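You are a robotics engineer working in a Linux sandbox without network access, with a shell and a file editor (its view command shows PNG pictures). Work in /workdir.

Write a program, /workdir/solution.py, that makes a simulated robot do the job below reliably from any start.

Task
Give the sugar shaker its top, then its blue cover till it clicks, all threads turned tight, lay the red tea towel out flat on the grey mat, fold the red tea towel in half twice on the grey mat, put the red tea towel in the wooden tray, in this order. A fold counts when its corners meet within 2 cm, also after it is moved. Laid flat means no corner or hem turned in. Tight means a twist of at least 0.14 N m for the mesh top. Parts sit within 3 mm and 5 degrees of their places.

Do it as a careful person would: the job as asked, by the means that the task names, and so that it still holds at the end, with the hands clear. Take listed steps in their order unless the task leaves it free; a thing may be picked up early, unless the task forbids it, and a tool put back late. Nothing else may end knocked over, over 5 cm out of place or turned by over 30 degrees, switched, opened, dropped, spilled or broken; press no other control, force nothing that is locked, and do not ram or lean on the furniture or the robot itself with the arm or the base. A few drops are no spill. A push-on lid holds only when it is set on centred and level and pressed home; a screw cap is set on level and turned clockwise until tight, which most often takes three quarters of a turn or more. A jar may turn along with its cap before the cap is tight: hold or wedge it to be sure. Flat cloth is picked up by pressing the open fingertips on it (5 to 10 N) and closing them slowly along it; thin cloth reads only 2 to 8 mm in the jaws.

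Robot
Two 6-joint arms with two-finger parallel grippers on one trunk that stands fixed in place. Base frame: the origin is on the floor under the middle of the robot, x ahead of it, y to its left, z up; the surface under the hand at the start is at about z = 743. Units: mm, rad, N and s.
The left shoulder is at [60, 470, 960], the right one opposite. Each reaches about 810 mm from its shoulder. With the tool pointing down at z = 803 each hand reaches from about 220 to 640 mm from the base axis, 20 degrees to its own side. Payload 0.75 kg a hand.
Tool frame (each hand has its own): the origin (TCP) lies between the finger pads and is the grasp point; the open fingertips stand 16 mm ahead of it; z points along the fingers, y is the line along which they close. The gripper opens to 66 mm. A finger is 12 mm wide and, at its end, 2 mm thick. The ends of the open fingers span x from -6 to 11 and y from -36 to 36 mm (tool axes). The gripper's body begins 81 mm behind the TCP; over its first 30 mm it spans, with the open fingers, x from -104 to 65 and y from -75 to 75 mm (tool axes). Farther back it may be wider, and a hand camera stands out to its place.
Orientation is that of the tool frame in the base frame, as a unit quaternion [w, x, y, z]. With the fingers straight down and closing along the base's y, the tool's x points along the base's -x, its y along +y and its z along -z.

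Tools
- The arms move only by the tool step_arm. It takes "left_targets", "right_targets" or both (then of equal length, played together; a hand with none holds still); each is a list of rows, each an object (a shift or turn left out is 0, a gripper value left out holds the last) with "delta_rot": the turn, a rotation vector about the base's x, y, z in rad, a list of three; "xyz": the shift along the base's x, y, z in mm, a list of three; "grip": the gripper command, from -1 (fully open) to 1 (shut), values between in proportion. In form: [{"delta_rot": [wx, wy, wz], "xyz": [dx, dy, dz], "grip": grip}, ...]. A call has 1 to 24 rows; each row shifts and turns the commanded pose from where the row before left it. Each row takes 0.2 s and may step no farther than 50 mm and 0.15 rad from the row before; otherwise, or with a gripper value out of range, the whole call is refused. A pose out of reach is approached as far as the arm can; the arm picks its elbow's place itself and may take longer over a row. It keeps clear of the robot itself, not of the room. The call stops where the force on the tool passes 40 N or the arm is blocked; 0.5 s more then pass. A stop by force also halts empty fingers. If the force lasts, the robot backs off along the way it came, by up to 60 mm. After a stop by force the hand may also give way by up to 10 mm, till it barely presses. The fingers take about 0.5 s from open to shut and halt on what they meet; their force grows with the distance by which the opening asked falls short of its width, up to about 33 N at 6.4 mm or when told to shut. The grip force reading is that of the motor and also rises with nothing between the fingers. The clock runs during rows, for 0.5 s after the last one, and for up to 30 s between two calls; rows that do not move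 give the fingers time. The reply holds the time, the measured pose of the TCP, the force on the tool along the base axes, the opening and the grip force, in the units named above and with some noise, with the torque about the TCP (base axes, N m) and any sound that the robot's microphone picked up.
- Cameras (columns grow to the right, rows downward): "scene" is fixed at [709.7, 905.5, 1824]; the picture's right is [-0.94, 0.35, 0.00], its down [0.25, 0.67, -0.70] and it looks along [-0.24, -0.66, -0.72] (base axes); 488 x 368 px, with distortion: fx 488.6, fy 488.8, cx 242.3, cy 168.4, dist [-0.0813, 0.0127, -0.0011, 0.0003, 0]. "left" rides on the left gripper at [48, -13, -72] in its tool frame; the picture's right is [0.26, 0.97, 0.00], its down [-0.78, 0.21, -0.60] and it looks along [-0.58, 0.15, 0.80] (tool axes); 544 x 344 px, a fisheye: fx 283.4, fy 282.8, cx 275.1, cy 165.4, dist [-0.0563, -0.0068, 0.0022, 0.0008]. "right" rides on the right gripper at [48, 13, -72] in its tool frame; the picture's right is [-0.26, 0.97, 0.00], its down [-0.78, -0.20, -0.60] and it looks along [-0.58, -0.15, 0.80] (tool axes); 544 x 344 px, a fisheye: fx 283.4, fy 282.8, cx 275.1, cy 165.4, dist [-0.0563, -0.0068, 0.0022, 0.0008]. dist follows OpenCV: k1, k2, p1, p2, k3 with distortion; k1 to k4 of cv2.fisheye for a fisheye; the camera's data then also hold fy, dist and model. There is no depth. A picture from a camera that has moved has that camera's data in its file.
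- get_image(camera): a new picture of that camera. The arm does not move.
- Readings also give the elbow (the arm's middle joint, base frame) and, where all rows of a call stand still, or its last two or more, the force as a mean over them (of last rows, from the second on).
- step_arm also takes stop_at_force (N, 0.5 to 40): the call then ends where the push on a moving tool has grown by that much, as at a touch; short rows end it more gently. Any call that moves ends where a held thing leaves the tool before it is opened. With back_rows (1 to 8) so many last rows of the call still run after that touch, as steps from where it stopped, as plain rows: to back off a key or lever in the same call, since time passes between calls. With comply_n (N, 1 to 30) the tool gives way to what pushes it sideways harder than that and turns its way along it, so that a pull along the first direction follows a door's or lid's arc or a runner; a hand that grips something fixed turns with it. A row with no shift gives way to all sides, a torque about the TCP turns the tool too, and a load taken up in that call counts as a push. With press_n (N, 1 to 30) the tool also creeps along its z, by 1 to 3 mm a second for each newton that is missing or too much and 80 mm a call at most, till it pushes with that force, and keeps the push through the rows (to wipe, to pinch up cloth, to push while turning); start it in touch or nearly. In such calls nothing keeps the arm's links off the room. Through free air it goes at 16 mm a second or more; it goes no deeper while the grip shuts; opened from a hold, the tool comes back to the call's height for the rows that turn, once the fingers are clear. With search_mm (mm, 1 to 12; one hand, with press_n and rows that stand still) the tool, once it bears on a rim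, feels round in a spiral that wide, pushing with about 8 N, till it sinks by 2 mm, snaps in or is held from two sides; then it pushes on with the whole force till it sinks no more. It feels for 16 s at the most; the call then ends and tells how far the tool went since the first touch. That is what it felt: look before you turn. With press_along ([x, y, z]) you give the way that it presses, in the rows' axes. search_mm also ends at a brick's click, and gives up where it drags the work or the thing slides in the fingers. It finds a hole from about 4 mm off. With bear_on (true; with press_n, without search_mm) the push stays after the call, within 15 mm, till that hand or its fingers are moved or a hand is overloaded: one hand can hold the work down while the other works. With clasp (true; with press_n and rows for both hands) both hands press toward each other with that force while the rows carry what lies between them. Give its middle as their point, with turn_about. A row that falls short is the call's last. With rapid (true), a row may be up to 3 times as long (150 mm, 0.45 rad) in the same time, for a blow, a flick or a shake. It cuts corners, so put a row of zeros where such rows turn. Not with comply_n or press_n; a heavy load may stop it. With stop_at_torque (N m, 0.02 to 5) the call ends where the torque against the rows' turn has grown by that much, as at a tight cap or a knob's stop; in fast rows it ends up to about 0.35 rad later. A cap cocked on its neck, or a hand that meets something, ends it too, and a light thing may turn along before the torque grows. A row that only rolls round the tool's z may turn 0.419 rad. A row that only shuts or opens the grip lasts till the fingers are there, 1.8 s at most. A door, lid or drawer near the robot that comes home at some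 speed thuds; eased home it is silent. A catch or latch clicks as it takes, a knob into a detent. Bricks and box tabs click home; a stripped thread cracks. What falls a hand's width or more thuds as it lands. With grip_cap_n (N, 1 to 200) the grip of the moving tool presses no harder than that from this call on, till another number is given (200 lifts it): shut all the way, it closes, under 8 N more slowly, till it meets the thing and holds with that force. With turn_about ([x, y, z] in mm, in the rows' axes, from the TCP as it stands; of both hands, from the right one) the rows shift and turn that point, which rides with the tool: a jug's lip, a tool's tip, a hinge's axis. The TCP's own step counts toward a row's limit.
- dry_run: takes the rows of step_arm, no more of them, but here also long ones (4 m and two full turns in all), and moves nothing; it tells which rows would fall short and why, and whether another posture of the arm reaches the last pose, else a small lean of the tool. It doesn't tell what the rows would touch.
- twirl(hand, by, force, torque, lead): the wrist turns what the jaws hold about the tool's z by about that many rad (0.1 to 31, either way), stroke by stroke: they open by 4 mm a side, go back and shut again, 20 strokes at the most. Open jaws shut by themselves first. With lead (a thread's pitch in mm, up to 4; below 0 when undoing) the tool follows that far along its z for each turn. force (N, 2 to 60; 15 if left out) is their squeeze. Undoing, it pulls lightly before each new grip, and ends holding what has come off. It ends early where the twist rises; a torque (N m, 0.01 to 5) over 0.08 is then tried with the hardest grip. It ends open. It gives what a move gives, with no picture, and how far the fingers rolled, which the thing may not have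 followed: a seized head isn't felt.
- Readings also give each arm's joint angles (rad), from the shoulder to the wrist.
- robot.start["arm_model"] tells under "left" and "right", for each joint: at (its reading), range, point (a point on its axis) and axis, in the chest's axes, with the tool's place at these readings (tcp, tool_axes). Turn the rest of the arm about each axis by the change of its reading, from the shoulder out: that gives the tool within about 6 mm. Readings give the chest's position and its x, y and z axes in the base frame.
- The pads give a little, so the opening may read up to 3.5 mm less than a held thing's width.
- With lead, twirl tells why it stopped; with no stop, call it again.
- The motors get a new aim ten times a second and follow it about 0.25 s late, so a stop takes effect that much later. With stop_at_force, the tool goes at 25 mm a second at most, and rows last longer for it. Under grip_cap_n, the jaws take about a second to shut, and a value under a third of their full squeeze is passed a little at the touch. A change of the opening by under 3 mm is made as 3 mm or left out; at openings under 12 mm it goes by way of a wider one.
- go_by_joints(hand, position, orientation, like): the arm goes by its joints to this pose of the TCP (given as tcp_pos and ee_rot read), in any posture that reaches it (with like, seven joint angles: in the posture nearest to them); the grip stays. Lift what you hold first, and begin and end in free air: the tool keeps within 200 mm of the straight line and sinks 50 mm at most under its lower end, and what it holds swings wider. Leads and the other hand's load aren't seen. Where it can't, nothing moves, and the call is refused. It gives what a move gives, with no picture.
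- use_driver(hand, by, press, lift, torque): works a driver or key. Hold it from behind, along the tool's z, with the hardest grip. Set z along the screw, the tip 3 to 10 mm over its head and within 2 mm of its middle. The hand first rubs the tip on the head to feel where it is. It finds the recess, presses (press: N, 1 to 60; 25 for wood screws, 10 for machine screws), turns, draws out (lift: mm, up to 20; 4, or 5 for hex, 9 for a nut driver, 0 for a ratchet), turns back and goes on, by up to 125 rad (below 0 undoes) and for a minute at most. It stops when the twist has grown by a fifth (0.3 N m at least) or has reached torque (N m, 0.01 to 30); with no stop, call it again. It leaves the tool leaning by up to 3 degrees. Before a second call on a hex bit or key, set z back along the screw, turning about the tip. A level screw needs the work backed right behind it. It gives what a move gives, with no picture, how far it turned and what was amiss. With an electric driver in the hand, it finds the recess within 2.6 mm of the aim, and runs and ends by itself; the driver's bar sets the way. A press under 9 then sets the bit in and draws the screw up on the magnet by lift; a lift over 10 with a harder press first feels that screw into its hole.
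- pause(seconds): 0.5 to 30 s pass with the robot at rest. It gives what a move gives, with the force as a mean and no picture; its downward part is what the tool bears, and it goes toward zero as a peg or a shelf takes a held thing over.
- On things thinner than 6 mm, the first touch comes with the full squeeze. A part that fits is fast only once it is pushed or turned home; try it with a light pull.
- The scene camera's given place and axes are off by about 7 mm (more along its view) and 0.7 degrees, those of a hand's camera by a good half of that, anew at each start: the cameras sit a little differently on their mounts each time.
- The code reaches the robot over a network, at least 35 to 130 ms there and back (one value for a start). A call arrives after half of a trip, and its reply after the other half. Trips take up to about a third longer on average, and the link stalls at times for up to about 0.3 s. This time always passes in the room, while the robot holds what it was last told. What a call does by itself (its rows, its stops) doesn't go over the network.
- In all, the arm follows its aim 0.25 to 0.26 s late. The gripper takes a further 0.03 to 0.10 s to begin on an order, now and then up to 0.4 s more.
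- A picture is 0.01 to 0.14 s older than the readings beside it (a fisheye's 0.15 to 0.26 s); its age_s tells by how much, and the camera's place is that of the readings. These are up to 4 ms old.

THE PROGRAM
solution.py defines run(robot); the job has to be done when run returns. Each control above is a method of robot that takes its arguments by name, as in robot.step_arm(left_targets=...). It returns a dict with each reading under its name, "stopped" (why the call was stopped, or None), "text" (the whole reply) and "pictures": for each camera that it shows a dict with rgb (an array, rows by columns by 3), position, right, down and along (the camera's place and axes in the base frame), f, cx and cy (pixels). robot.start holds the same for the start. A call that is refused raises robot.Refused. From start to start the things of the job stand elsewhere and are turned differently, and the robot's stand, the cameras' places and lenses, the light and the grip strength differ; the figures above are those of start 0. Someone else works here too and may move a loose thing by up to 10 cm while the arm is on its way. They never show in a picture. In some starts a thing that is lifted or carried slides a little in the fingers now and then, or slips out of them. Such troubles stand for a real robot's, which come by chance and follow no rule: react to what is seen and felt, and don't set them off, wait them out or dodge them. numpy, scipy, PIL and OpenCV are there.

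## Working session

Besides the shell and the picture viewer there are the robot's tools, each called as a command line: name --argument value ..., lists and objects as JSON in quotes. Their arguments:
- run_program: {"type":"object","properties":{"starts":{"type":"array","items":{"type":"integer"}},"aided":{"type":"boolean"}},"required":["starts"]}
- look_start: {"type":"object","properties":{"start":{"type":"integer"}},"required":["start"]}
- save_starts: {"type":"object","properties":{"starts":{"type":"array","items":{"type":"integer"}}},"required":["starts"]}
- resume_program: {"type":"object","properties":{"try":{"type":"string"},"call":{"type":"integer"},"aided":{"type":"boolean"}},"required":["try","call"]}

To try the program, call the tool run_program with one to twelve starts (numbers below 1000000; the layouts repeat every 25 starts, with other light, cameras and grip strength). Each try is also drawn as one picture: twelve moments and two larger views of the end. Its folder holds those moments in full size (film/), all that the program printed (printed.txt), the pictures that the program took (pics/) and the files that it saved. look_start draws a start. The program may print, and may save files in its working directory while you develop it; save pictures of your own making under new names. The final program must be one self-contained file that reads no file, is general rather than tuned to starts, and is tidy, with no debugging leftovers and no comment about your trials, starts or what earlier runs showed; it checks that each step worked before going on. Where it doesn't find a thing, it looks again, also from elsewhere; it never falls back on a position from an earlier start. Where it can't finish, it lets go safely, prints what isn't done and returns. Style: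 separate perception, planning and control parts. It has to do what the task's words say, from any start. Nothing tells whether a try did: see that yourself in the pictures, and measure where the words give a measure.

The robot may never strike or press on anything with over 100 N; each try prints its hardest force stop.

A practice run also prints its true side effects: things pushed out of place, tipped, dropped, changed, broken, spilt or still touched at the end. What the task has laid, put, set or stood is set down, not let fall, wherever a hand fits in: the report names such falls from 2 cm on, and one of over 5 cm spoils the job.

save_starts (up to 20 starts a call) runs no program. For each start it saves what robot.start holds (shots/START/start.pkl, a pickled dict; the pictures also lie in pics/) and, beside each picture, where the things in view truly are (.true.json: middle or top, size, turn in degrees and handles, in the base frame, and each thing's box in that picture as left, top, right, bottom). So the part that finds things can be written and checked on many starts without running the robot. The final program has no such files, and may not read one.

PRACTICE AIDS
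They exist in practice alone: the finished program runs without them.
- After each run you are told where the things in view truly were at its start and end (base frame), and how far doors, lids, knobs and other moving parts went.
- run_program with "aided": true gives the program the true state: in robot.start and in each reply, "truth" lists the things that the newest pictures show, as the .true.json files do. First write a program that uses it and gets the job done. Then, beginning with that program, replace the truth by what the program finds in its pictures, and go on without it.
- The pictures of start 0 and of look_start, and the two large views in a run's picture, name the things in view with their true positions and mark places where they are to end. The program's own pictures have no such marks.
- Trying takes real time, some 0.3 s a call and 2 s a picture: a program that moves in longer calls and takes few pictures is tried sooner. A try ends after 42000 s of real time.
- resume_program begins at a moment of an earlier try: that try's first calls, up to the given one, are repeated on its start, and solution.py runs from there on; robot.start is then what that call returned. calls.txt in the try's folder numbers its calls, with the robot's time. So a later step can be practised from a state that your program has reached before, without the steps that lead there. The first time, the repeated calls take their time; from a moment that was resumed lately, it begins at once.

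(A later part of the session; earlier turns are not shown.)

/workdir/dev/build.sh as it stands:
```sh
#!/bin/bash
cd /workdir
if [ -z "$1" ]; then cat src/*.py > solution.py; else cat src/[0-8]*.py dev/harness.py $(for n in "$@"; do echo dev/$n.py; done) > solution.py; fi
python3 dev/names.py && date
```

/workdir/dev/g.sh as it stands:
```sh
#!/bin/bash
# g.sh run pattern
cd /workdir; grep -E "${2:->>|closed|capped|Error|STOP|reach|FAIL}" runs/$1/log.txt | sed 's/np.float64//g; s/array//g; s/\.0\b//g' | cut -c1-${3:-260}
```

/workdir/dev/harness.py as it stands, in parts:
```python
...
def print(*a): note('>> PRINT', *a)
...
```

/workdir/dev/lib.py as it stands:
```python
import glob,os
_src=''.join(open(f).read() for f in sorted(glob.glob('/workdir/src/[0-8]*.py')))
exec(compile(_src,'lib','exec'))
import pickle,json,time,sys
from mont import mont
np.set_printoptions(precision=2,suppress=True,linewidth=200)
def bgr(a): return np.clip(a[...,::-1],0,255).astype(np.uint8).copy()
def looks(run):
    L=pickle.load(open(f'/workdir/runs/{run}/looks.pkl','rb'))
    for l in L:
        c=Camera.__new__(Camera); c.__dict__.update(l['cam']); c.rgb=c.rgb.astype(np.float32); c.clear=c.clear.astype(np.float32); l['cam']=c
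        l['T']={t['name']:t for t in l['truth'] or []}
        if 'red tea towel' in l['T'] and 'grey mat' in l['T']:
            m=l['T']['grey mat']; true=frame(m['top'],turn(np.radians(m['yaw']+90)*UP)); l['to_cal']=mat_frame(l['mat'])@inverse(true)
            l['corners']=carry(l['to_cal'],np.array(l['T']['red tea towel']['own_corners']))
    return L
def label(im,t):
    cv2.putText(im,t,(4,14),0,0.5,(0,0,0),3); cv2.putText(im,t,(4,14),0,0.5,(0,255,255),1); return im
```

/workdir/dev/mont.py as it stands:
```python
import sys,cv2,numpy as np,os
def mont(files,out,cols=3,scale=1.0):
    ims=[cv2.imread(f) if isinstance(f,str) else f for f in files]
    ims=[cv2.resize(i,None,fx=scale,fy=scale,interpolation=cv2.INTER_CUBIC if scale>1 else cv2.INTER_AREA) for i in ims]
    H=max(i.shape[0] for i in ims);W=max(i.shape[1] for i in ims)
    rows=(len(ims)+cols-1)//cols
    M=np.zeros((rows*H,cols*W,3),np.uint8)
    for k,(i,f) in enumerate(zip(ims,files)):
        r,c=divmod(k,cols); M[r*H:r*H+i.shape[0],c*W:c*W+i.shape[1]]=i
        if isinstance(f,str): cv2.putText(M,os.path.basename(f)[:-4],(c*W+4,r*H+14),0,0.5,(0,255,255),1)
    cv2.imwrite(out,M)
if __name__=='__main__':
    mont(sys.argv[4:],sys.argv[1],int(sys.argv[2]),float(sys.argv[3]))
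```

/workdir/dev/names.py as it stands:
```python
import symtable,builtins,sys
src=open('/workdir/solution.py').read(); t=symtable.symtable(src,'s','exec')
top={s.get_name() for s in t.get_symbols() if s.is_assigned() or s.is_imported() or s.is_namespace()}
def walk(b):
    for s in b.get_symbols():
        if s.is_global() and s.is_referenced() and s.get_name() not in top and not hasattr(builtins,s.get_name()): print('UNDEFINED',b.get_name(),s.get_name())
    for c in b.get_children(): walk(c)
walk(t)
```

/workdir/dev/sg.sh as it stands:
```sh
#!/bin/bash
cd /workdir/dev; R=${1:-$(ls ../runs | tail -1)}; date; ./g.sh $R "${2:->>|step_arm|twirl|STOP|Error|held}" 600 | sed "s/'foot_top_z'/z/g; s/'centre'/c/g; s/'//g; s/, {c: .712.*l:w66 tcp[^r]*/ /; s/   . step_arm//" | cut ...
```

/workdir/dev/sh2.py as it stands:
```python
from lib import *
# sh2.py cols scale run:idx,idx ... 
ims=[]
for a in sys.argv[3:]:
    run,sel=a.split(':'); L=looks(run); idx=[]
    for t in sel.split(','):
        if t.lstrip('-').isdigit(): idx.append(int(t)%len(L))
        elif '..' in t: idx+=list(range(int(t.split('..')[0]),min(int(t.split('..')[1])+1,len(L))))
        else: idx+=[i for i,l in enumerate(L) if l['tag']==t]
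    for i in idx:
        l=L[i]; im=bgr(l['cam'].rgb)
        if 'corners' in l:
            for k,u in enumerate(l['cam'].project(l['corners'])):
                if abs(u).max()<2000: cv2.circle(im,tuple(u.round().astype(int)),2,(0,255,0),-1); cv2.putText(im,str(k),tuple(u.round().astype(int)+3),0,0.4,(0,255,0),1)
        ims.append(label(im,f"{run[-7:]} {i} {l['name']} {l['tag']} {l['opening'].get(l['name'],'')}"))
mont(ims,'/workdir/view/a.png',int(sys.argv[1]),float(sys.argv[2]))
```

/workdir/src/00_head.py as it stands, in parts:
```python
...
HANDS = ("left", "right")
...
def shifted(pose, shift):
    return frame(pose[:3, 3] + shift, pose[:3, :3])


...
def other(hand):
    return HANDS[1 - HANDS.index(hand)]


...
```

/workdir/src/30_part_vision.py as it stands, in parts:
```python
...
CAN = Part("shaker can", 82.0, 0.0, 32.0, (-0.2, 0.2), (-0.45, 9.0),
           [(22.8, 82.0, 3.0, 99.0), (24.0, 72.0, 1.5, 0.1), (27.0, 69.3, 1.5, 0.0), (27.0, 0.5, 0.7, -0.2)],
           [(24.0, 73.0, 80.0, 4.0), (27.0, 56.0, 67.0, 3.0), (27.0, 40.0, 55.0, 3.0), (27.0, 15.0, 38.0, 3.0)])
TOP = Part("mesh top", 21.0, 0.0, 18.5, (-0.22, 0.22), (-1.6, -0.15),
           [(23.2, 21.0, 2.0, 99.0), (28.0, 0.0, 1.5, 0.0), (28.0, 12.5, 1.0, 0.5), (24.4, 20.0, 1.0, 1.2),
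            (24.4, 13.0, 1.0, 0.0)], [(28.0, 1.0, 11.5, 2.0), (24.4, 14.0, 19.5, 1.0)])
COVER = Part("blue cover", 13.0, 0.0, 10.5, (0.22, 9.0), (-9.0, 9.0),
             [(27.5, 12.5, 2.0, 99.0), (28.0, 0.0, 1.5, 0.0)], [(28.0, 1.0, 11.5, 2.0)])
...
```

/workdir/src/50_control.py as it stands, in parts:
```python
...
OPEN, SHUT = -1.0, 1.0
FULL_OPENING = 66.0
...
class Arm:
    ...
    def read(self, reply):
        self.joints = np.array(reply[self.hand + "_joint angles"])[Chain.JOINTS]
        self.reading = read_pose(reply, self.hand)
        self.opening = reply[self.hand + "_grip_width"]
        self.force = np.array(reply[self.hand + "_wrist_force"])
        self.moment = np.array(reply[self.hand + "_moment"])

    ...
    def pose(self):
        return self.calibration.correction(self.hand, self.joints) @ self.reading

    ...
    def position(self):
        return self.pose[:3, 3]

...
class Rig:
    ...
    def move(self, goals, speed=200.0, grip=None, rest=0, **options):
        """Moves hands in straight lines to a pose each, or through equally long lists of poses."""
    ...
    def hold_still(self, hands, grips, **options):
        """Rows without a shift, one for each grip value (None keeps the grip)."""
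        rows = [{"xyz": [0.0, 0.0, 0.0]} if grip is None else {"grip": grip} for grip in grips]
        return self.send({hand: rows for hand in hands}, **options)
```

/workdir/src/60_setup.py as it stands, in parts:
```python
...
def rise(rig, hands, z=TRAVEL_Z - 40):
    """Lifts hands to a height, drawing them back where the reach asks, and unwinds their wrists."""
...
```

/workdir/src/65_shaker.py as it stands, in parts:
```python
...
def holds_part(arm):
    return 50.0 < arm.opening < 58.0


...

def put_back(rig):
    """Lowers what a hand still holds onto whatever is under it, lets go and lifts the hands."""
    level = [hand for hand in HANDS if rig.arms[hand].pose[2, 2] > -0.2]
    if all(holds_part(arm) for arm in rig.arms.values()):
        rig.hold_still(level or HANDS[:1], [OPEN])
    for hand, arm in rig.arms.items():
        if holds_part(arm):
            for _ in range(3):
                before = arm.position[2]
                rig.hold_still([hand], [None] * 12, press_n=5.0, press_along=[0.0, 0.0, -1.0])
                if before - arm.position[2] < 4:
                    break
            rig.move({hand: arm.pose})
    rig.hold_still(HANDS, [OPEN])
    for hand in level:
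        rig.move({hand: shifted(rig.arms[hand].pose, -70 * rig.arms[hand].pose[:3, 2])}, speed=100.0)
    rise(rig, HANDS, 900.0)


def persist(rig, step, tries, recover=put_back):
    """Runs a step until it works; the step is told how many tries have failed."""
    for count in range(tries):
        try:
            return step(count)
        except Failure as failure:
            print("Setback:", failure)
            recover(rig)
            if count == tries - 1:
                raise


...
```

```bash
cd /workdir; python3 - <<'EOF'
p='/workdir/src/65_shaker.py'; s=open(p).read()
a=s.index('def put_back'); b=s.index('def persist')
s=s[:a]+'''def put_back(rig):
    """Lowers what a hand still holds onto whatever is under it, lets go and lifts the hands."""
    for arm in sorted(rig.arms.values(), key=lambda arm: (holds_part(arm), -arm.pose[2, 2])):
        if holds_part(arm) and not holds_part(rig.arms[other(arm.hand)]):
            for _ in range(3):
                before = arm.position[2]
                rig.hold_still([arm.hand], [None] * 12, press_n=5.0, press_along=[0.0, 0.0, -1.0])
                if before - arm.position[2] < 4:
                    break
            rig.move({arm.hand: arm.pose})
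        if arm.opening < FULL_OPENING - 3:
            rig.hold_still([arm.hand], [OPEN])
        if arm.position[2] < 890:
            rig.move({arm.hand: shifted(arm.pose, -60 * arm.pose[:3, 2])}, speed=100.0)
    rise(rig, HANDS, 900.0)


'''+s[b:]
open(p,'w').write(s)
EOF
dev/build.sh hooks sh s5
```

```text
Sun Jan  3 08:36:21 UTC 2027
```

run_program --starts '[13,1,2,3,4,5,6,7]' --aided true

```text
start 13: the program ran to its end; ended at 55 s after 44 calls; force stops 0; side effects: none; picture: runs/034_start13/film.png
truly, at the start (base frame, mm): shaker can middle [654.0, -432.0, 781.0], turned -89.0 degrees; mesh top middle [772.0, -417.0, 750.0], turned -102.0 degrees; blue cover middle [660.0, 257.0, 746.0], turned -61.0 degrees; red tea towel middle [478.0, 291.0, 762.0], its own corners [[440.0, 265.0, 742.0], [474.0, 177.0, 741.0], [546.0, 192.0, 770.0], [562.0, 393.0, 741.0]], 26% lying open; grey mat top [493.0, -110.0, 743.0], turned -90.0 degrees; linen tray top [463.0, -532.0, 745.0], turned -91.0 degrees; wooden tray middle [463.0, -532.0, 752.0], turned -91.0 degrees
truly, at the end (base frame, mm): shaker can middle [654.0, -432.0, 781.0], turned -89.0 degrees; mesh top middle [772.0, -417.0, 750.0], turned -102.0 degrees; blue cover middle [660.0, 257.0, 746.0], turned -61.0 degrees; red tea towel middle [478.0, 291.0, 762.0], its own corners [[440.0, 265.0, 742.0], [474.0, 177.0, 741.0], [546.0, 192.0, 770.0], [562.0, 393.0, 741.0]], 26% lying open; grey mat top [493.0, -110.0, 743.0], turned -90.0 degrees; linen tray top [463.0, -532.0, 745.0], turned -91.0 degrees; wooden tray middle [463.0, -532.0, 752.0], turned -91.0 degrees; tea towel middle [118.0, 898.0, 913.0], its own corners [[4.0, 731.0, 911.0], [9.0, 733.0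, 913.0], [8.0, 740.0, 914.0], [8.0, 744.0, 916.0]], 26% lying open
EXC Failure('the shaker can is out of reach')

start 1: the program ran to its end; ended at 285 s after 208 calls; force stops 0; side effects: none; picture: runs/034_start1/film.png
truly, at the start (base frame, mm): shaker can middle [684.0, -273.0, 781.0], turned -67.0 degrees; mesh top middle [651.0, -395.0, 750.0], turned -125.0 degrees; blue cover middle [712.0, 243.0, 746.0], turned -71.0 degrees; red tea towel middle [428.0, 441.0, 762.0], its own corners [[390.0, 416.0, 742.0], [424.0, 328.0, 741.0], [496.0, 342.0, 770.0], [512.0, 543.0, 741.0]], 26% lying open; grey mat top [443.0, 40.0, 743.0], turned -90.0 degrees; linen tray top [411.0, -356.0, 745.0], turned -89.0 degrees; tea towel middle [68.0, 1048.0, 913.0], its own corners [[-46.0, 881.0, 911.0], [-41.0, 883.0, 913.0], [-43.0, 890.0, 914.0], [-42.0, 894.0, 916.0]], 26% lying open; wooden tray middle [411.0, -356.0, 752.0], turned -89.0 degrees
truly, at the end (base frame, mm): shaker can middle [685.0, -272.0, 781.0], turned -93.0 degrees; mesh top middle [685.0, -272.0, 822.0], turned 27.0 degrees; blue cover middle [685.0, -272.0, 832.0], turned -61.0 degrees; red tea towel middle [428.0, 441.0, 762.0], its own corners [[390.0, 416.0, 742.0], [424.0, 328.0, 741.0], [496.0, 342.0, 770.0], [512.0, 543.0, 741.0]], 26% lying open; grey mat top [443.0, 40.0, 743.0], turned -90.0 degrees; linen tray top [411.0, -356.0, 745.0], turned -89.0 degrees; wooden tray middle [411.0, -356.0, 752.0], turned -89.0 degrees

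start 2: the program ran to its end; ended at 290 s after 218 calls; force stops 0; side effects: none; picture: runs/034_start2/film.png
truly, at the start (base frame, mm): shaker can middle [715.0, -313.0, 781.0], turned -80.0 degrees; mesh top middle [632.0, -450.0, 750.0], turned -73.0 degrees; blue cover middle [704.0, 202.0, 746.0], turned -128.0 degrees; red tea towel middle [428.0, 341.0, 762.0], its own corners [[390.0, 315.0, 742.0], [424.0, 227.0, 741.0], [496.0, 242.0, 770.0], [512.0, 443.0, 741.0]], 26% lying open; grey mat top [443.0, -60.0, 743.0], turned -90.0 degrees; linen tray top [414.0, -475.0, 745.0], turned -89.0 degrees; wooden tray middle [414.0, -475.0, 752.0], turned -89.0 degrees; tea towel middle [68.0, 948.0, 913.0], its own corners [[-46.0, 781.0, 911.0], [-41.0, 783.0, 913.0], [-42.0, 790.0, 914.0], [-42.0, 794.0, 916.0]], 26% lying open
truly, at the end (base frame, mm): shaker can middle [720.0, -308.0, 781.0], turned -89.0 degrees; mesh top middle [720.0, -308.0, 822.0], turned 0.0 degrees; blue cover middle [720.0, -308.0, 832.0], turned -118.0 degrees; red tea towel middle [428.0, 341.0, 762.0], its own corners [[390.0, 315.0, 742.0], [424.0, 227.0, 741.0], [496.0, 242.0, 770.0], [512.0, 443.0, 741.0]], 26% lying open; grey mat top [443.0, -60.0, 743.0], turned -90.0 degrees; linen tray top [414.0, -475.0, 745.0], turned -89.0 degrees; wooden tray middle [414.0, -475.0, 752.0], turned -89.0 degrees

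start 3: the program ran to its end; ended at 296 s after 228 calls; force stops 0; side effects: none; picture: runs/034_start3/film.png
truly, at the start (base frame, mm): shaker can middle [628.0, -389.0, 781.0], turned -90.0 degrees; mesh top middle [660.0, -480.0, 750.0], turned -121.0 degrees; blue cover middle [703.0, 241.0, 746.0], turned -70.0 degrees; red tea towel middle [428.0, 341.0, 762.0], its own corners [[390.0, 315.0, 742.0], [424.0, 227.0, 741.0], [496.0, 242.0, 770.0], [512.0, 443.0, 741.0]], 26% lying open; grey mat top [443.0, -60.0, 743.0], turned -90.0 degrees; linen tray top [422.0, -446.0, 745.0], turned -89.0 degrees; tea towel middle [68.0, 948.0, 913.0], its own corners [[-46.0, 781.0, 911.0], [-41.0, 783.0, 913.0], [-42.0, 790.0, 914.0], [-42.0, 794.0, 916.0]], 26% lying open; wooden tray middle [422.0, -446.0, 752.0], turned -89.0 degrees
truly, at the end (base frame, mm): shaker can middle [629.0, -390.0, 781.0], turned -112.0 degrees; mesh top middle [629.0, -390.0, 822.0], turned 74.0 degrees; blue cover middle [629.0, -390.0, 831.0], turned -68.0 degrees; red tea towel middle [428.0, 341.0, 762.0], its own corners [[390.0, 315.0, 742.0], [424.0, 227.0, 741.0], [496.0, 242.0, 770.0], [512.0, 443.0, 741.0]], 26% lying open; grey mat top [443.0, -60.0, 743.0], turned -90.0 degrees; linen tray top [422.0, -446.0, 745.0], turned -89.0 degrees; wooden tray middle [422.0, -446.0, 752.0], turned -89.0 degrees

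start 4: the program ran to its end; ended at 527 s after 364 calls; force stops 0; side effects: none; picture: runs/034_start4/film.png
truly, at the start (base frame, mm): shaker can middle [657.0, -384.0, 781.0], turned -100.0 degrees; mesh top middle [618.0, -460.0, 750.0], turned -96.0 degrees; blue cover middle [580.0, 264.0, 746.0], turned -94.0 degrees; red tea towel middle [428.0, 341.0, 762.0], its own corners [[390.0, 315.0, 742.0], [424.0, 227.0, 741.0], [496.0, 242.0, 770.0], [512.0, 443.0, 741.0]], 26% lying open; grey mat top [443.0, -60.0, 743.0], turned -90.0 degrees; linen tray top [414.0, -473.0, 745.0], turned -92.0 degrees; wooden tray middle [414.0, -473.0, 752.0], turned -92.0 degrees
truly, at the end (base frame, mm): shaker can middle [658.0, -379.0, 781.0], turned -141.0 degrees; mesh top middle [658.0, -379.0, 822.0], turned 67.0 degrees; blue cover middle [658.0, -379.0, 832.0], turned -132.0 degrees; red tea towel middle [428.0, 341.0, 762.0], its own corners [[390.0, 315.0, 742.0], [424.0, 227.0, 741.0], [496.0, 242.0, 770.0], [512.0, 443.0, 741.0]], 26% lying open; grey mat top [443.0, -60.0, 743.0], turned -90.0 degrees; linen tray top [414.0, -473.0, 745.0], turned -92.0 degrees; wooden tray middle [414.0, -473.0, 752.0], turned -92.0 degrees

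start 5: the program ran to its end; ended at 277 s after 208 calls; force stops 0; side effects: none; picture: runs/034_start5/film.png
truly, at the start (base frame, mm): shaker can middle [658.0, -365.0, 781.0], turned -97.0 degrees; mesh top middle [626.0, -483.0, 750.0], turned -113.0 degrees; blue cover middle [661.0, 194.0, 746.0], turned -85.0 degrees; red tea towel middle [428.0, 341.0, 762.0], its own corners [[390.0, 316.0, 742.0], [424.0, 228.0, 741.0], [496.0, 242.0, 770.0], [512.0, 443.0, 741.0]], 26% lying open; grey mat top [443.0, -60.0, 743.0], turned -90.0 degrees; linen tray top [414.0, -457.0, 745.0], turned -94.0 degrees; tea towel middle [68.0, 948.0, 913.0], its own corners [[-46.0, 781.0, 911.0], [-41.0, 783.0, 913.0], [-42.0, 790.0, 914.0], [-42.0, 794.0, 916.0]], 26% lying open; wooden tray middle [414.0, -457.0, 752.0], turned -94.0 degrees
truly, at the end (base frame, mm): shaker can middle [665.0, -367.0, 781.0], turned -115.0 degrees; mesh top middle [665.0, -367.0, 822.0], turned 62.0 degrees; blue cover middle [665.0, -367.0, 831.0], turned -119.0 degrees; red tea towel middle [428.0, 341.0, 762.0], its own corners [[390.0, 316.0, 742.0], [424.0, 228.0, 741.0], [496.0, 242.0, 770.0], [512.0, 443.0, 741.0]], 26% lying open; grey mat top [443.0, -60.0, 743.0], turned -90.0 degrees; linen tray top [414.0, -457.0, 745.0], turned -94.0 degrees; wooden tray middle [414.0, -457.0, 752.0], turned -94.0 degrees

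start 6: the program ran to its end; ended at 276 s after 205 calls; force stops 0; side effects: none; picture: runs/034_start6/film.png
truly, at the start (base frame, mm): shaker can middle [650.0, -357.0, 781.0], turned -68.0 degrees; mesh top middle [637.0, -458.0, 750.0], turned -71.0 degrees; blue cover middle [563.0, 267.0, 746.0], turned -122.0 degrees; red tea towel middle [428.0, 341.0, 762.0], its own corners [[390.0, 315.0, 742.0], [424.0, 227.0, 741.0], [496.0, 242.0, 770.0], [512.0, 443.0, 741.0]], 26% lying open; grey mat top [443.0, -60.0, 743.0], turned -90.0 degrees; linen tray top [409.0, -456.0, 745.0], turned -93.0 degrees; wooden tray middle [409.0, -456.0, 752.0], turned -93.0 degrees
truly, at the end (base frame, mm): shaker can middle [653.0, -355.0, 781.0], turned -95.0 degrees; mesh top middle [653.0, -355.0, 822.0], turned 107.0 degrees; blue cover middle [653.0, -355.0, 831.0], turned -157.0 degrees; red tea towel middle [428.0, 341.0, 762.0], its own corners [[390.0, 315.0, 742.0], [424.0, 227.0, 741.0], [496.0, 242.0, 770.0], [512.0, 443.0, 741.0]], 26% lying open; grey mat top [443.0, -60.0, 743.0], turned -90.0 degrees; linen tray top [409.0, -456.0, 745.0], turned -93.0 degrees; wooden tray middle [409.0, -456.0, 752.0], turned -93.0 degrees

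start 7: the program ran to its end; ended at 279 s after 211 calls; force stops 0; side effects: none; picture: runs/034_start7/film.png
truly, at the start (base frame, mm): shaker can middle [717.0, -346.0, 781.0], turned -123.0 degrees; mesh top middle [654.0, -431.0, 750.0], turned -84.0 degrees; blue cover middle [570.0, 299.0, 746.0], turned -76.0 degrees; red tea towel middle [428.0, 341.0, 762.0], its own corners [[390.0, 315.0, 742.0], [424.0, 227.0, 741.0], [496.0, 242.0, 770.0], [512.0, 443.0, 741.0]], 26% lying open; grey mat top [443.0, -60.0, 743.0], turned -90.0 degrees; linen tray top [402.0, -469.0, 745.0], turned -86.0 degrees; wooden tray middle [402.0, -469.0, 752.0], turned -86.0 degrees
truly, at the end (base frame, mm): shaker can middle [712.0, -344.0, 781.0], turned -149.0 degrees; mesh top middle [712.0, -344.0, 822.0], turned 100.0 degrees; blue cover middle [712.0, -344.0, 832.0], turned -115.0 degrees; red tea towel middle [428.0, 341.0, 762.0], its own corners [[390.0, 315.0, 742.0], [424.0, 227.0, 741.0], [496.0, 242.0, 770.0], [512.0, 443.0, 741.0]], 26% lying open; grey mat top [443.0, -60.0, 743.0], turned -90.0 degrees; linen tray top [402.0, -469.0, 745.0], turned -86.0 degrees; wooden tray middle [402.0, -469.0, 752.0], turned -86.0 degrees
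```

```bash
cd /workdir/dev; for s in 1 2 3 4 5 6 7; do echo "== $s"; ./g.sh 034_start$s 'PRINT|screwing_stroke \(|heard|FAILED' 400 | sed -E 's/\. step_arm//; s/\[[0-9]+\] [0-9.]+s//; s/ p\[[^]]*\]//; s/ M\[[^]]*\]//' | cut -c1-130; done; for s in 1 2 3 4 5 6 7; do grep -h '> fit' ../runs/034_start$s/log.txt; done | grep -v match_parts | awk '{k=$5" "$7; n[k]++; if(!(k in m)||$8<m[k])m[k]=$8} END{for(k in n)print k,n[k],m[k]}' | sort
```

```text
== 1
[113 161s] < screwing_stroke (([-0.1, -0. , 18.4]), np.True_) j5 2.23 M 0.32
[177 240s]     {'press_n': 20}  l F[1.4, -2.6, 18.4] w30 g0.2 heard: snap 
== 2
[113 159s] < screwing_stroke (([-0.5, -0. , 17.3]), np.False_) j5 2.76 M 0.11
[123 172s] < screwing_stroke (([ 1.1, -0. , 17.2]), np.True_) j5 -1.77 M 0.31
[185 246s]     {'press_n': 20}  l F[2.9, -3.9, 20.9] w29.6 g0.1 heard: snap 
== 3
[60 76s] < move_part FAILED the mesh top is not where it was
[60 76s] >> PRINT Setback: the mesh top is not where it was
[128 173s] < screwing_stroke (([-0.6, -0. , 17.6]), np.True_) j5 1.61 M 0.61
[196 255s]     {'press_n': 20}  l F[3.2, -3.9, 21.4] w30 g0.2 heard: snap 
== 4
[89 136s] >> PRINT Setback: the shaker can was not found
[115 174s] < move_part FAILED the shaker can is not where it was
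[115 174s] >> PRINT Setback: the shaker can is not where it was
[209 325s] < screwing_stroke (([ 1. ,  0. , 18.4]), np.True_) j5 1.97 M 0.3
[266 393s] < click_on_cover FAILED the blue cover slid in the fingers
[266 393s] >> PRINT Setback: the blue cover slid in the fingers
[333 485s]     {'press_n': 15}  l F[4.2, -5.3, 15.4] w29.9 g0 heard: snap 
== 5
[109 152s] < screwing_stroke (([-0.4, -0. , 18.3]), np.True_) j5 1.70 M 0.64
[177 235s]     {'press_n': 20}  l F[2.9, -3.1, 19.5] w30.6 g0.1 heard: snap 
== 6
[111 155s] < screwing_stroke (([-0.6, -0. , 19. ]), np.True_) j5 1.62 M 0.45
[172 227s]     {'press_n': 10}  l F[2.3, -2.5, 11.9] w30.1 g0.1 heard: snap 
[194 260s] < move_part FAILED the blue cover is not where it was
[194 260s] >> PRINT Setback: the blue cover is not where it was
== 7
[60 78s] < move_part FAILED the mesh top is not where it was
[60 78s] >> PRINT Setback: the mesh top is not where it was
[118 166s] < screwing_stroke (([ 1.3, -0. , 17.5]), np.True_) j5 1.54 M 0.29
[180 238s]     {'press_n': 10}  l F[2.7, -1.9, 14.8] w30 g0.1 heard: snap 
click_on_cover cover 7 0.90
close_on_part can 7 0.73
close_on_part cover 22 0.67
close_on_part top 15 0.53
grip_part can 7 0.70
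grip_part cover 22 0.78
grip_part top 17 0.29
screw_on_top top 7 0.59
screwing_stroke top 8 0.68
seat_in_hand can 7 0.33
seat_in_hand cover 22 0.09
seat_in_hand top 22 0.54
set_on can 7 0.68
set_on top 8 0.51
```

```bash
cd /workdir/dev; ./g.sh 034_start4 '> fit|PRINT|>> ' 200 | awk -F'[][ ]' '$2<130 || ($2>255 && $2<300)' | cut -c1-170; echo; ./g.sh 034_start6 '> fit|PRINT|>> ' 200 | tail -14 | cut -c1-170; echo;  grep -A6 "stop_at_torque" ../runs/034_start5/log.txt | cut -c1-170;  grep -A4 "stop_at_torque" ../runs/034_start3/log.txt | cut -c1-170
```

```text
[25 24s] >> start r can [657, -384, 781] y-100 t0 z740; h top [618, -460, 750] y-96 t0 z740; cover [580, 264, 746] y-94 t0 z740;
[32 41s] > fit match_parts shaker can 0.64 err [-0.3  0.2 -1.4] moved [ 1.2  2.  -2.4] tilt [0. 0.]
[36 46s] > fit match_parts shaker can 0.70 err [-0.5  0.2  0.7] moved [-1.2 -1.  -0.3] tilt [0. 0.]
[55 79s] > fit match_parts shaker can 0.46 err [-118.4  623.    -0.4] moved [-2.9  5.8 -1.4] tilt [0. 0.]
[89 136s] >> PRINT Setback: the shaker can was not found
[100 152s] > fit match_parts shaker can 0.71 err [ 1.   1.2 -3.8] moved [ 2.5  3.  -4.8] tilt [0. 0.]
[104 157s] > fit match_parts shaker can 0.69 err [-0.5 -0.   1. ] moved [0.5 0.8 0. ] tilt [0. 0.]
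[107 162s] > fit grip_part shaker can 0.75 err [ 0.6  0.3 -2.1] moved [ 1.1  0.3 -2.1] tilt [0. 0.]
[110 165s] > fit close_on_part shaker can 0.76 err [-0.2  0.1 -1.5] moved [-0.8 -0.2 -1.5] tilt [0. 0.]
[115 174s] > fit seat_in_hand shaker can 0.33 err [-3.5 -0.5  8.8] moved [-3.4 -0.3 -1.4] tilt [2.4 0. ]
[115 174s] >> PRINT Setback: the shaker can is not where it was
[126 192s] > fit match_parts shaker can 0.79 err [ 0.1  0.4 -2. ] moved [ 1.2 -1.   0. ] tilt [0. 0.]
[263 388s] > fit set_on mesh top 0.59 err [-0.5  0.4  1. ] moved [1.3 0.4 0.5] tilt [0. 0.]
[265 390s] > fit seat_in_hand blue cover 0.68 err [-0.2 -1.5 -0.7] moved [ 0.9 -0.8 -1.3] tilt [-3.9  6.9]
[266 393s] >> PRINT Setback: the blue cover slid in the fingers
[278 413s] > fit match_parts mesh top 0.45 err [-0.3  0.1 -1.2] moved [-1.3 -1.   0.3] tilt [0. 0.]
[282 423s] > fit grip_part mesh top 0.72 err [-0.3  0.1  0. ] moved [ 0.   0.  -0.5] tilt [0. 0.]
[288 430s] > fit close_on_part mesh top 0.54 err [-0.3  0.1  0.8] moved [0.  0.  0.3] tilt [0. 0.]
[292 434s] > fit seat_in_hand mesh top 0.60 err [-0.2  0.   1.3] moved [0.2 0.1 0.6] tilt [-0.3  0.2]
[297 440s] >> after r can [323, 1, 784] y-132 t0 z743; h top [323, 1, 825] y75 t0 z815; cover [368, 138, 749] y-121 t0 z743;

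[145 196s] >> after r can [323, -6, 784] y-85 t0 z743; h top [323, -6, 825] y117 t0 z815; cover [375, 133, 749] y-147 t0 z743;
[148 199s] > fit grip_part blue cover 0.87 err [-0.5  0.3  1.6] moved [-0.2 -2.3  1.6] tilt [0. 0.]
[152 203s] > fit close_on_part blue cover 0.88 err [-0.5 -0.   1.2] moved [ 0.  -0.3  1.2] tilt [0. 0.]
[159 212s] > fit set_on mesh top 0.57 err [-0.3 -0.4  0. ] moved [-0.8 -1.5 -0.5] tilt [0. 0.]
[161 214s] > fit seat_in_hand blue cover 0.71 err [ 0.9 -1.5 -0.8] moved [ 1.3 -1.  -0.8] tilt [-2.7  3.1]
[169 223s] > fit click_on_cover blue cover 0.90 err [-0.3 -1.2  0.8] moved [-1.   1.5  0.8] tilt [-2.6  1.4]
[177 231s] >> after r can [323, -6, 784] y-86 t0 z743; h top [323, -6, 825] y117 t0 z815; cover [323, -6, 834] y-148 t0 z828;
[182 236s] > fit match_parts blue cover 0.71 err [ 0.2 -1.6  0.1] moved [-1.3  2.3  2.1] tilt [0. 0.]
[186 247s] > fit grip_part blue cover 0.80 err [-0.1  0.2  0. ] moved [-0.3  1.8  0. ] tilt [0. 0.]
[189 250s] > fit close_on_part blue cover 0.71 err [0.1 1.  0. ] moved [0.2 0.8 0. ] tilt [0. 0.]
[194 260s] > fit seat_in_hand blue cover 0.09 err [ 2.2  1.5 30.2] moved [3.4 3.2 2.1] tilt [ 1.  -0.3]
[194 260s] >> PRINT Setback: the blue cover is not where it was
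[202 271s] > fit match_parts blue cover 0.79 err [-2.  -2.1 -0.8] moved [ 0.3  1.  -1.8] tilt [0. 0.]
[205 276s] >> end r can [653, -355, 781] y-95 t0 z740; h top [653, -355, 822] y107 t0 z812; cover [653, -355, 831] y-157 t0 z825;

[105 148s]    . step_arm {'stop_at_torque': 0.14} [24] 9.3s r p[318.1, 4.1, 872.2] F[-2.0, -3.7, 0.5] M[-0.07, 0.26, 0.07] w55.0 g32.9 
[106 150s]    . step_arm {'stop_at_torque': 0.14} [13] 4.8s r p[317.4, 5.3, 868.7] F[-2.4, -1.5, 1.3] M[0.22, -0.06, -0.25] w55.0 g32.6 stopped in row 7 (right hand): the
[107 151s]    . step_arm  [1] 1.9s r p[317.4, 5.4, 868.7] F[4.4, 6.8, 2.6] M[-0.06, 0.18, 0.28] w55.0 g32.9 
[108 151s]    . step_arm  [1] 1.4s r p[316.6, 5.1, 868.6] F[0.0, 0.7, -0.7] M[0.11, 0.04, 0.27] w55.0 g33.0 
[109 152s]    . step_arm  [1] 1.4s r p[316.4, 5.2, 868.5] F[-0.2, 0.8, 0.5] M[0.0, 0.1, 0.64] w55.0 g32.9 
[109 152s] < screwing_stroke (array([-0.4, -0. , 18.3]), np.True_) j5 1.70 M 0.64
[110 153s]    . step_arm  [1] 1.7s l p[313.6, 4.3, 819.6] F[-1.4, -0.7, 0.9] M[0.15, 0.03, -0.04] w65.8 g0.1 
[111 155s]    . step_arm  [7] 3.3s l p[316.8, 147.7, 946.7] F[5.1, -2.5, -5.2] M[-0.13, -0.03, 0.0] w65.8 g0.0 
[124 169s]    . step_arm {'stop_at_torque': 0.14} [24] 13.0s r p[318.8, -0.1, 889.5] F[2.6, 6.0, -6.1] M[-0.04, 0.04, 0.05] w54.0 g32.6 
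[125 171s]    . step_arm {'stop_at_torque': 0.14} [13] 4.1s r p[318.3, 0.7, 886.4] F[-4.4, -8.0, -5.0] M[0.21, -0.08, -0.28] w54.0 g32.9 stopped in row 6 (right hand): th
[126 172s]    . step_arm  [1] 1.4s r p[317.8, 0.6, 886.9] F[-6.5, -9.6, -6.5] M[0.35, -0.22, 0.26] w54.0 g33.2 
[127 172s]    . step_arm  [1] 1.5s r p[317.4, 0.9, 887.0] F[-4.2, -6.9, -4.2] M[0.1, -0.01, 0.26] w54.0 g32.8 
[128 173s]    . step_arm  [1] 2.1s r p[316.9, 1.3, 886.9] F[0.0, 1.8, -3.1] M[-0.09, 0.13, 0.61] w54.0 g32.8 
[128 173s] < screwing_stroke (array([-0.6, -0. , 17.6]), np.True_) j5 1.61 M 0.61
```

```bash
cd /workdir/dev; python3 - <<'EOF'
from lib import *
L=looks('034_start4'); print([(i,l['tag'][:6],l['call']) for i,l in enumerate(L) if l['tag'] in('seat_in_hand','set_on') or i<8])
for i,l in enumerate(L):
    if l['tag']=='seat_in_hand': print(i,[(t['name'],t['tilt']) for t in l['truth'] if t['name'] in (CAN.name,TOP.name,COVER.name)])
EOF
python3 sh2.py 3 0.9 034_start4:2,3,4,5,seat_in_hand
```

```text
[(0, 'start', 25), (1, 'search', 28), (2, 'find_p', 30), (3, 'find_p', 32), (4, 'find_p', 34), (5, 'find_p', 36), (6, 'find_p', 38), (7, 'find_p', 40), (37, 'seat_i', 115), (55, 'seat_i', 168), (59, 'set_on', 186), (60, 'set_on', 188), (61, 'seat_i', 190), (63, 'seat_i', 213), (71, 'seat_i', 241), (75, 'set_on', 261), (76, 'set_on', 263), (77, 'seat_i', 265), (82, 'seat_i', 292), (89, 'set_on', 317), (90, 'set_on', 319), (91, 'seat_i', 321), (98, 'seat_i', 355)]
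37 [('shaker can', 2), ('mesh top', 0), ('blue cover', 0)]
55 [('shaker can', 0), ('mesh top', 0), ('blue cover', 0)]
61 [('shaker can', 0), ('mesh top', 1), ('blue cover', 0)]
63 [('shaker can', 2), ('mesh top', 2), ('blue cover', 0)]
71 [('shaker can', 0), ('mesh top', 0), ('blue cover', 0)]
77 [('shaker can', 0), ('mesh top', 0), ('blue cover', 0)]
82 [('shaker can', 0), ('mesh top', 0), ('blue cover', 0)]
91 [('shaker can', 0), ('mesh top', 0), ('blue cover', 1)]
98 [('shaker can', 3), ('mesh top', 3), ('blue cover', 3)]
```

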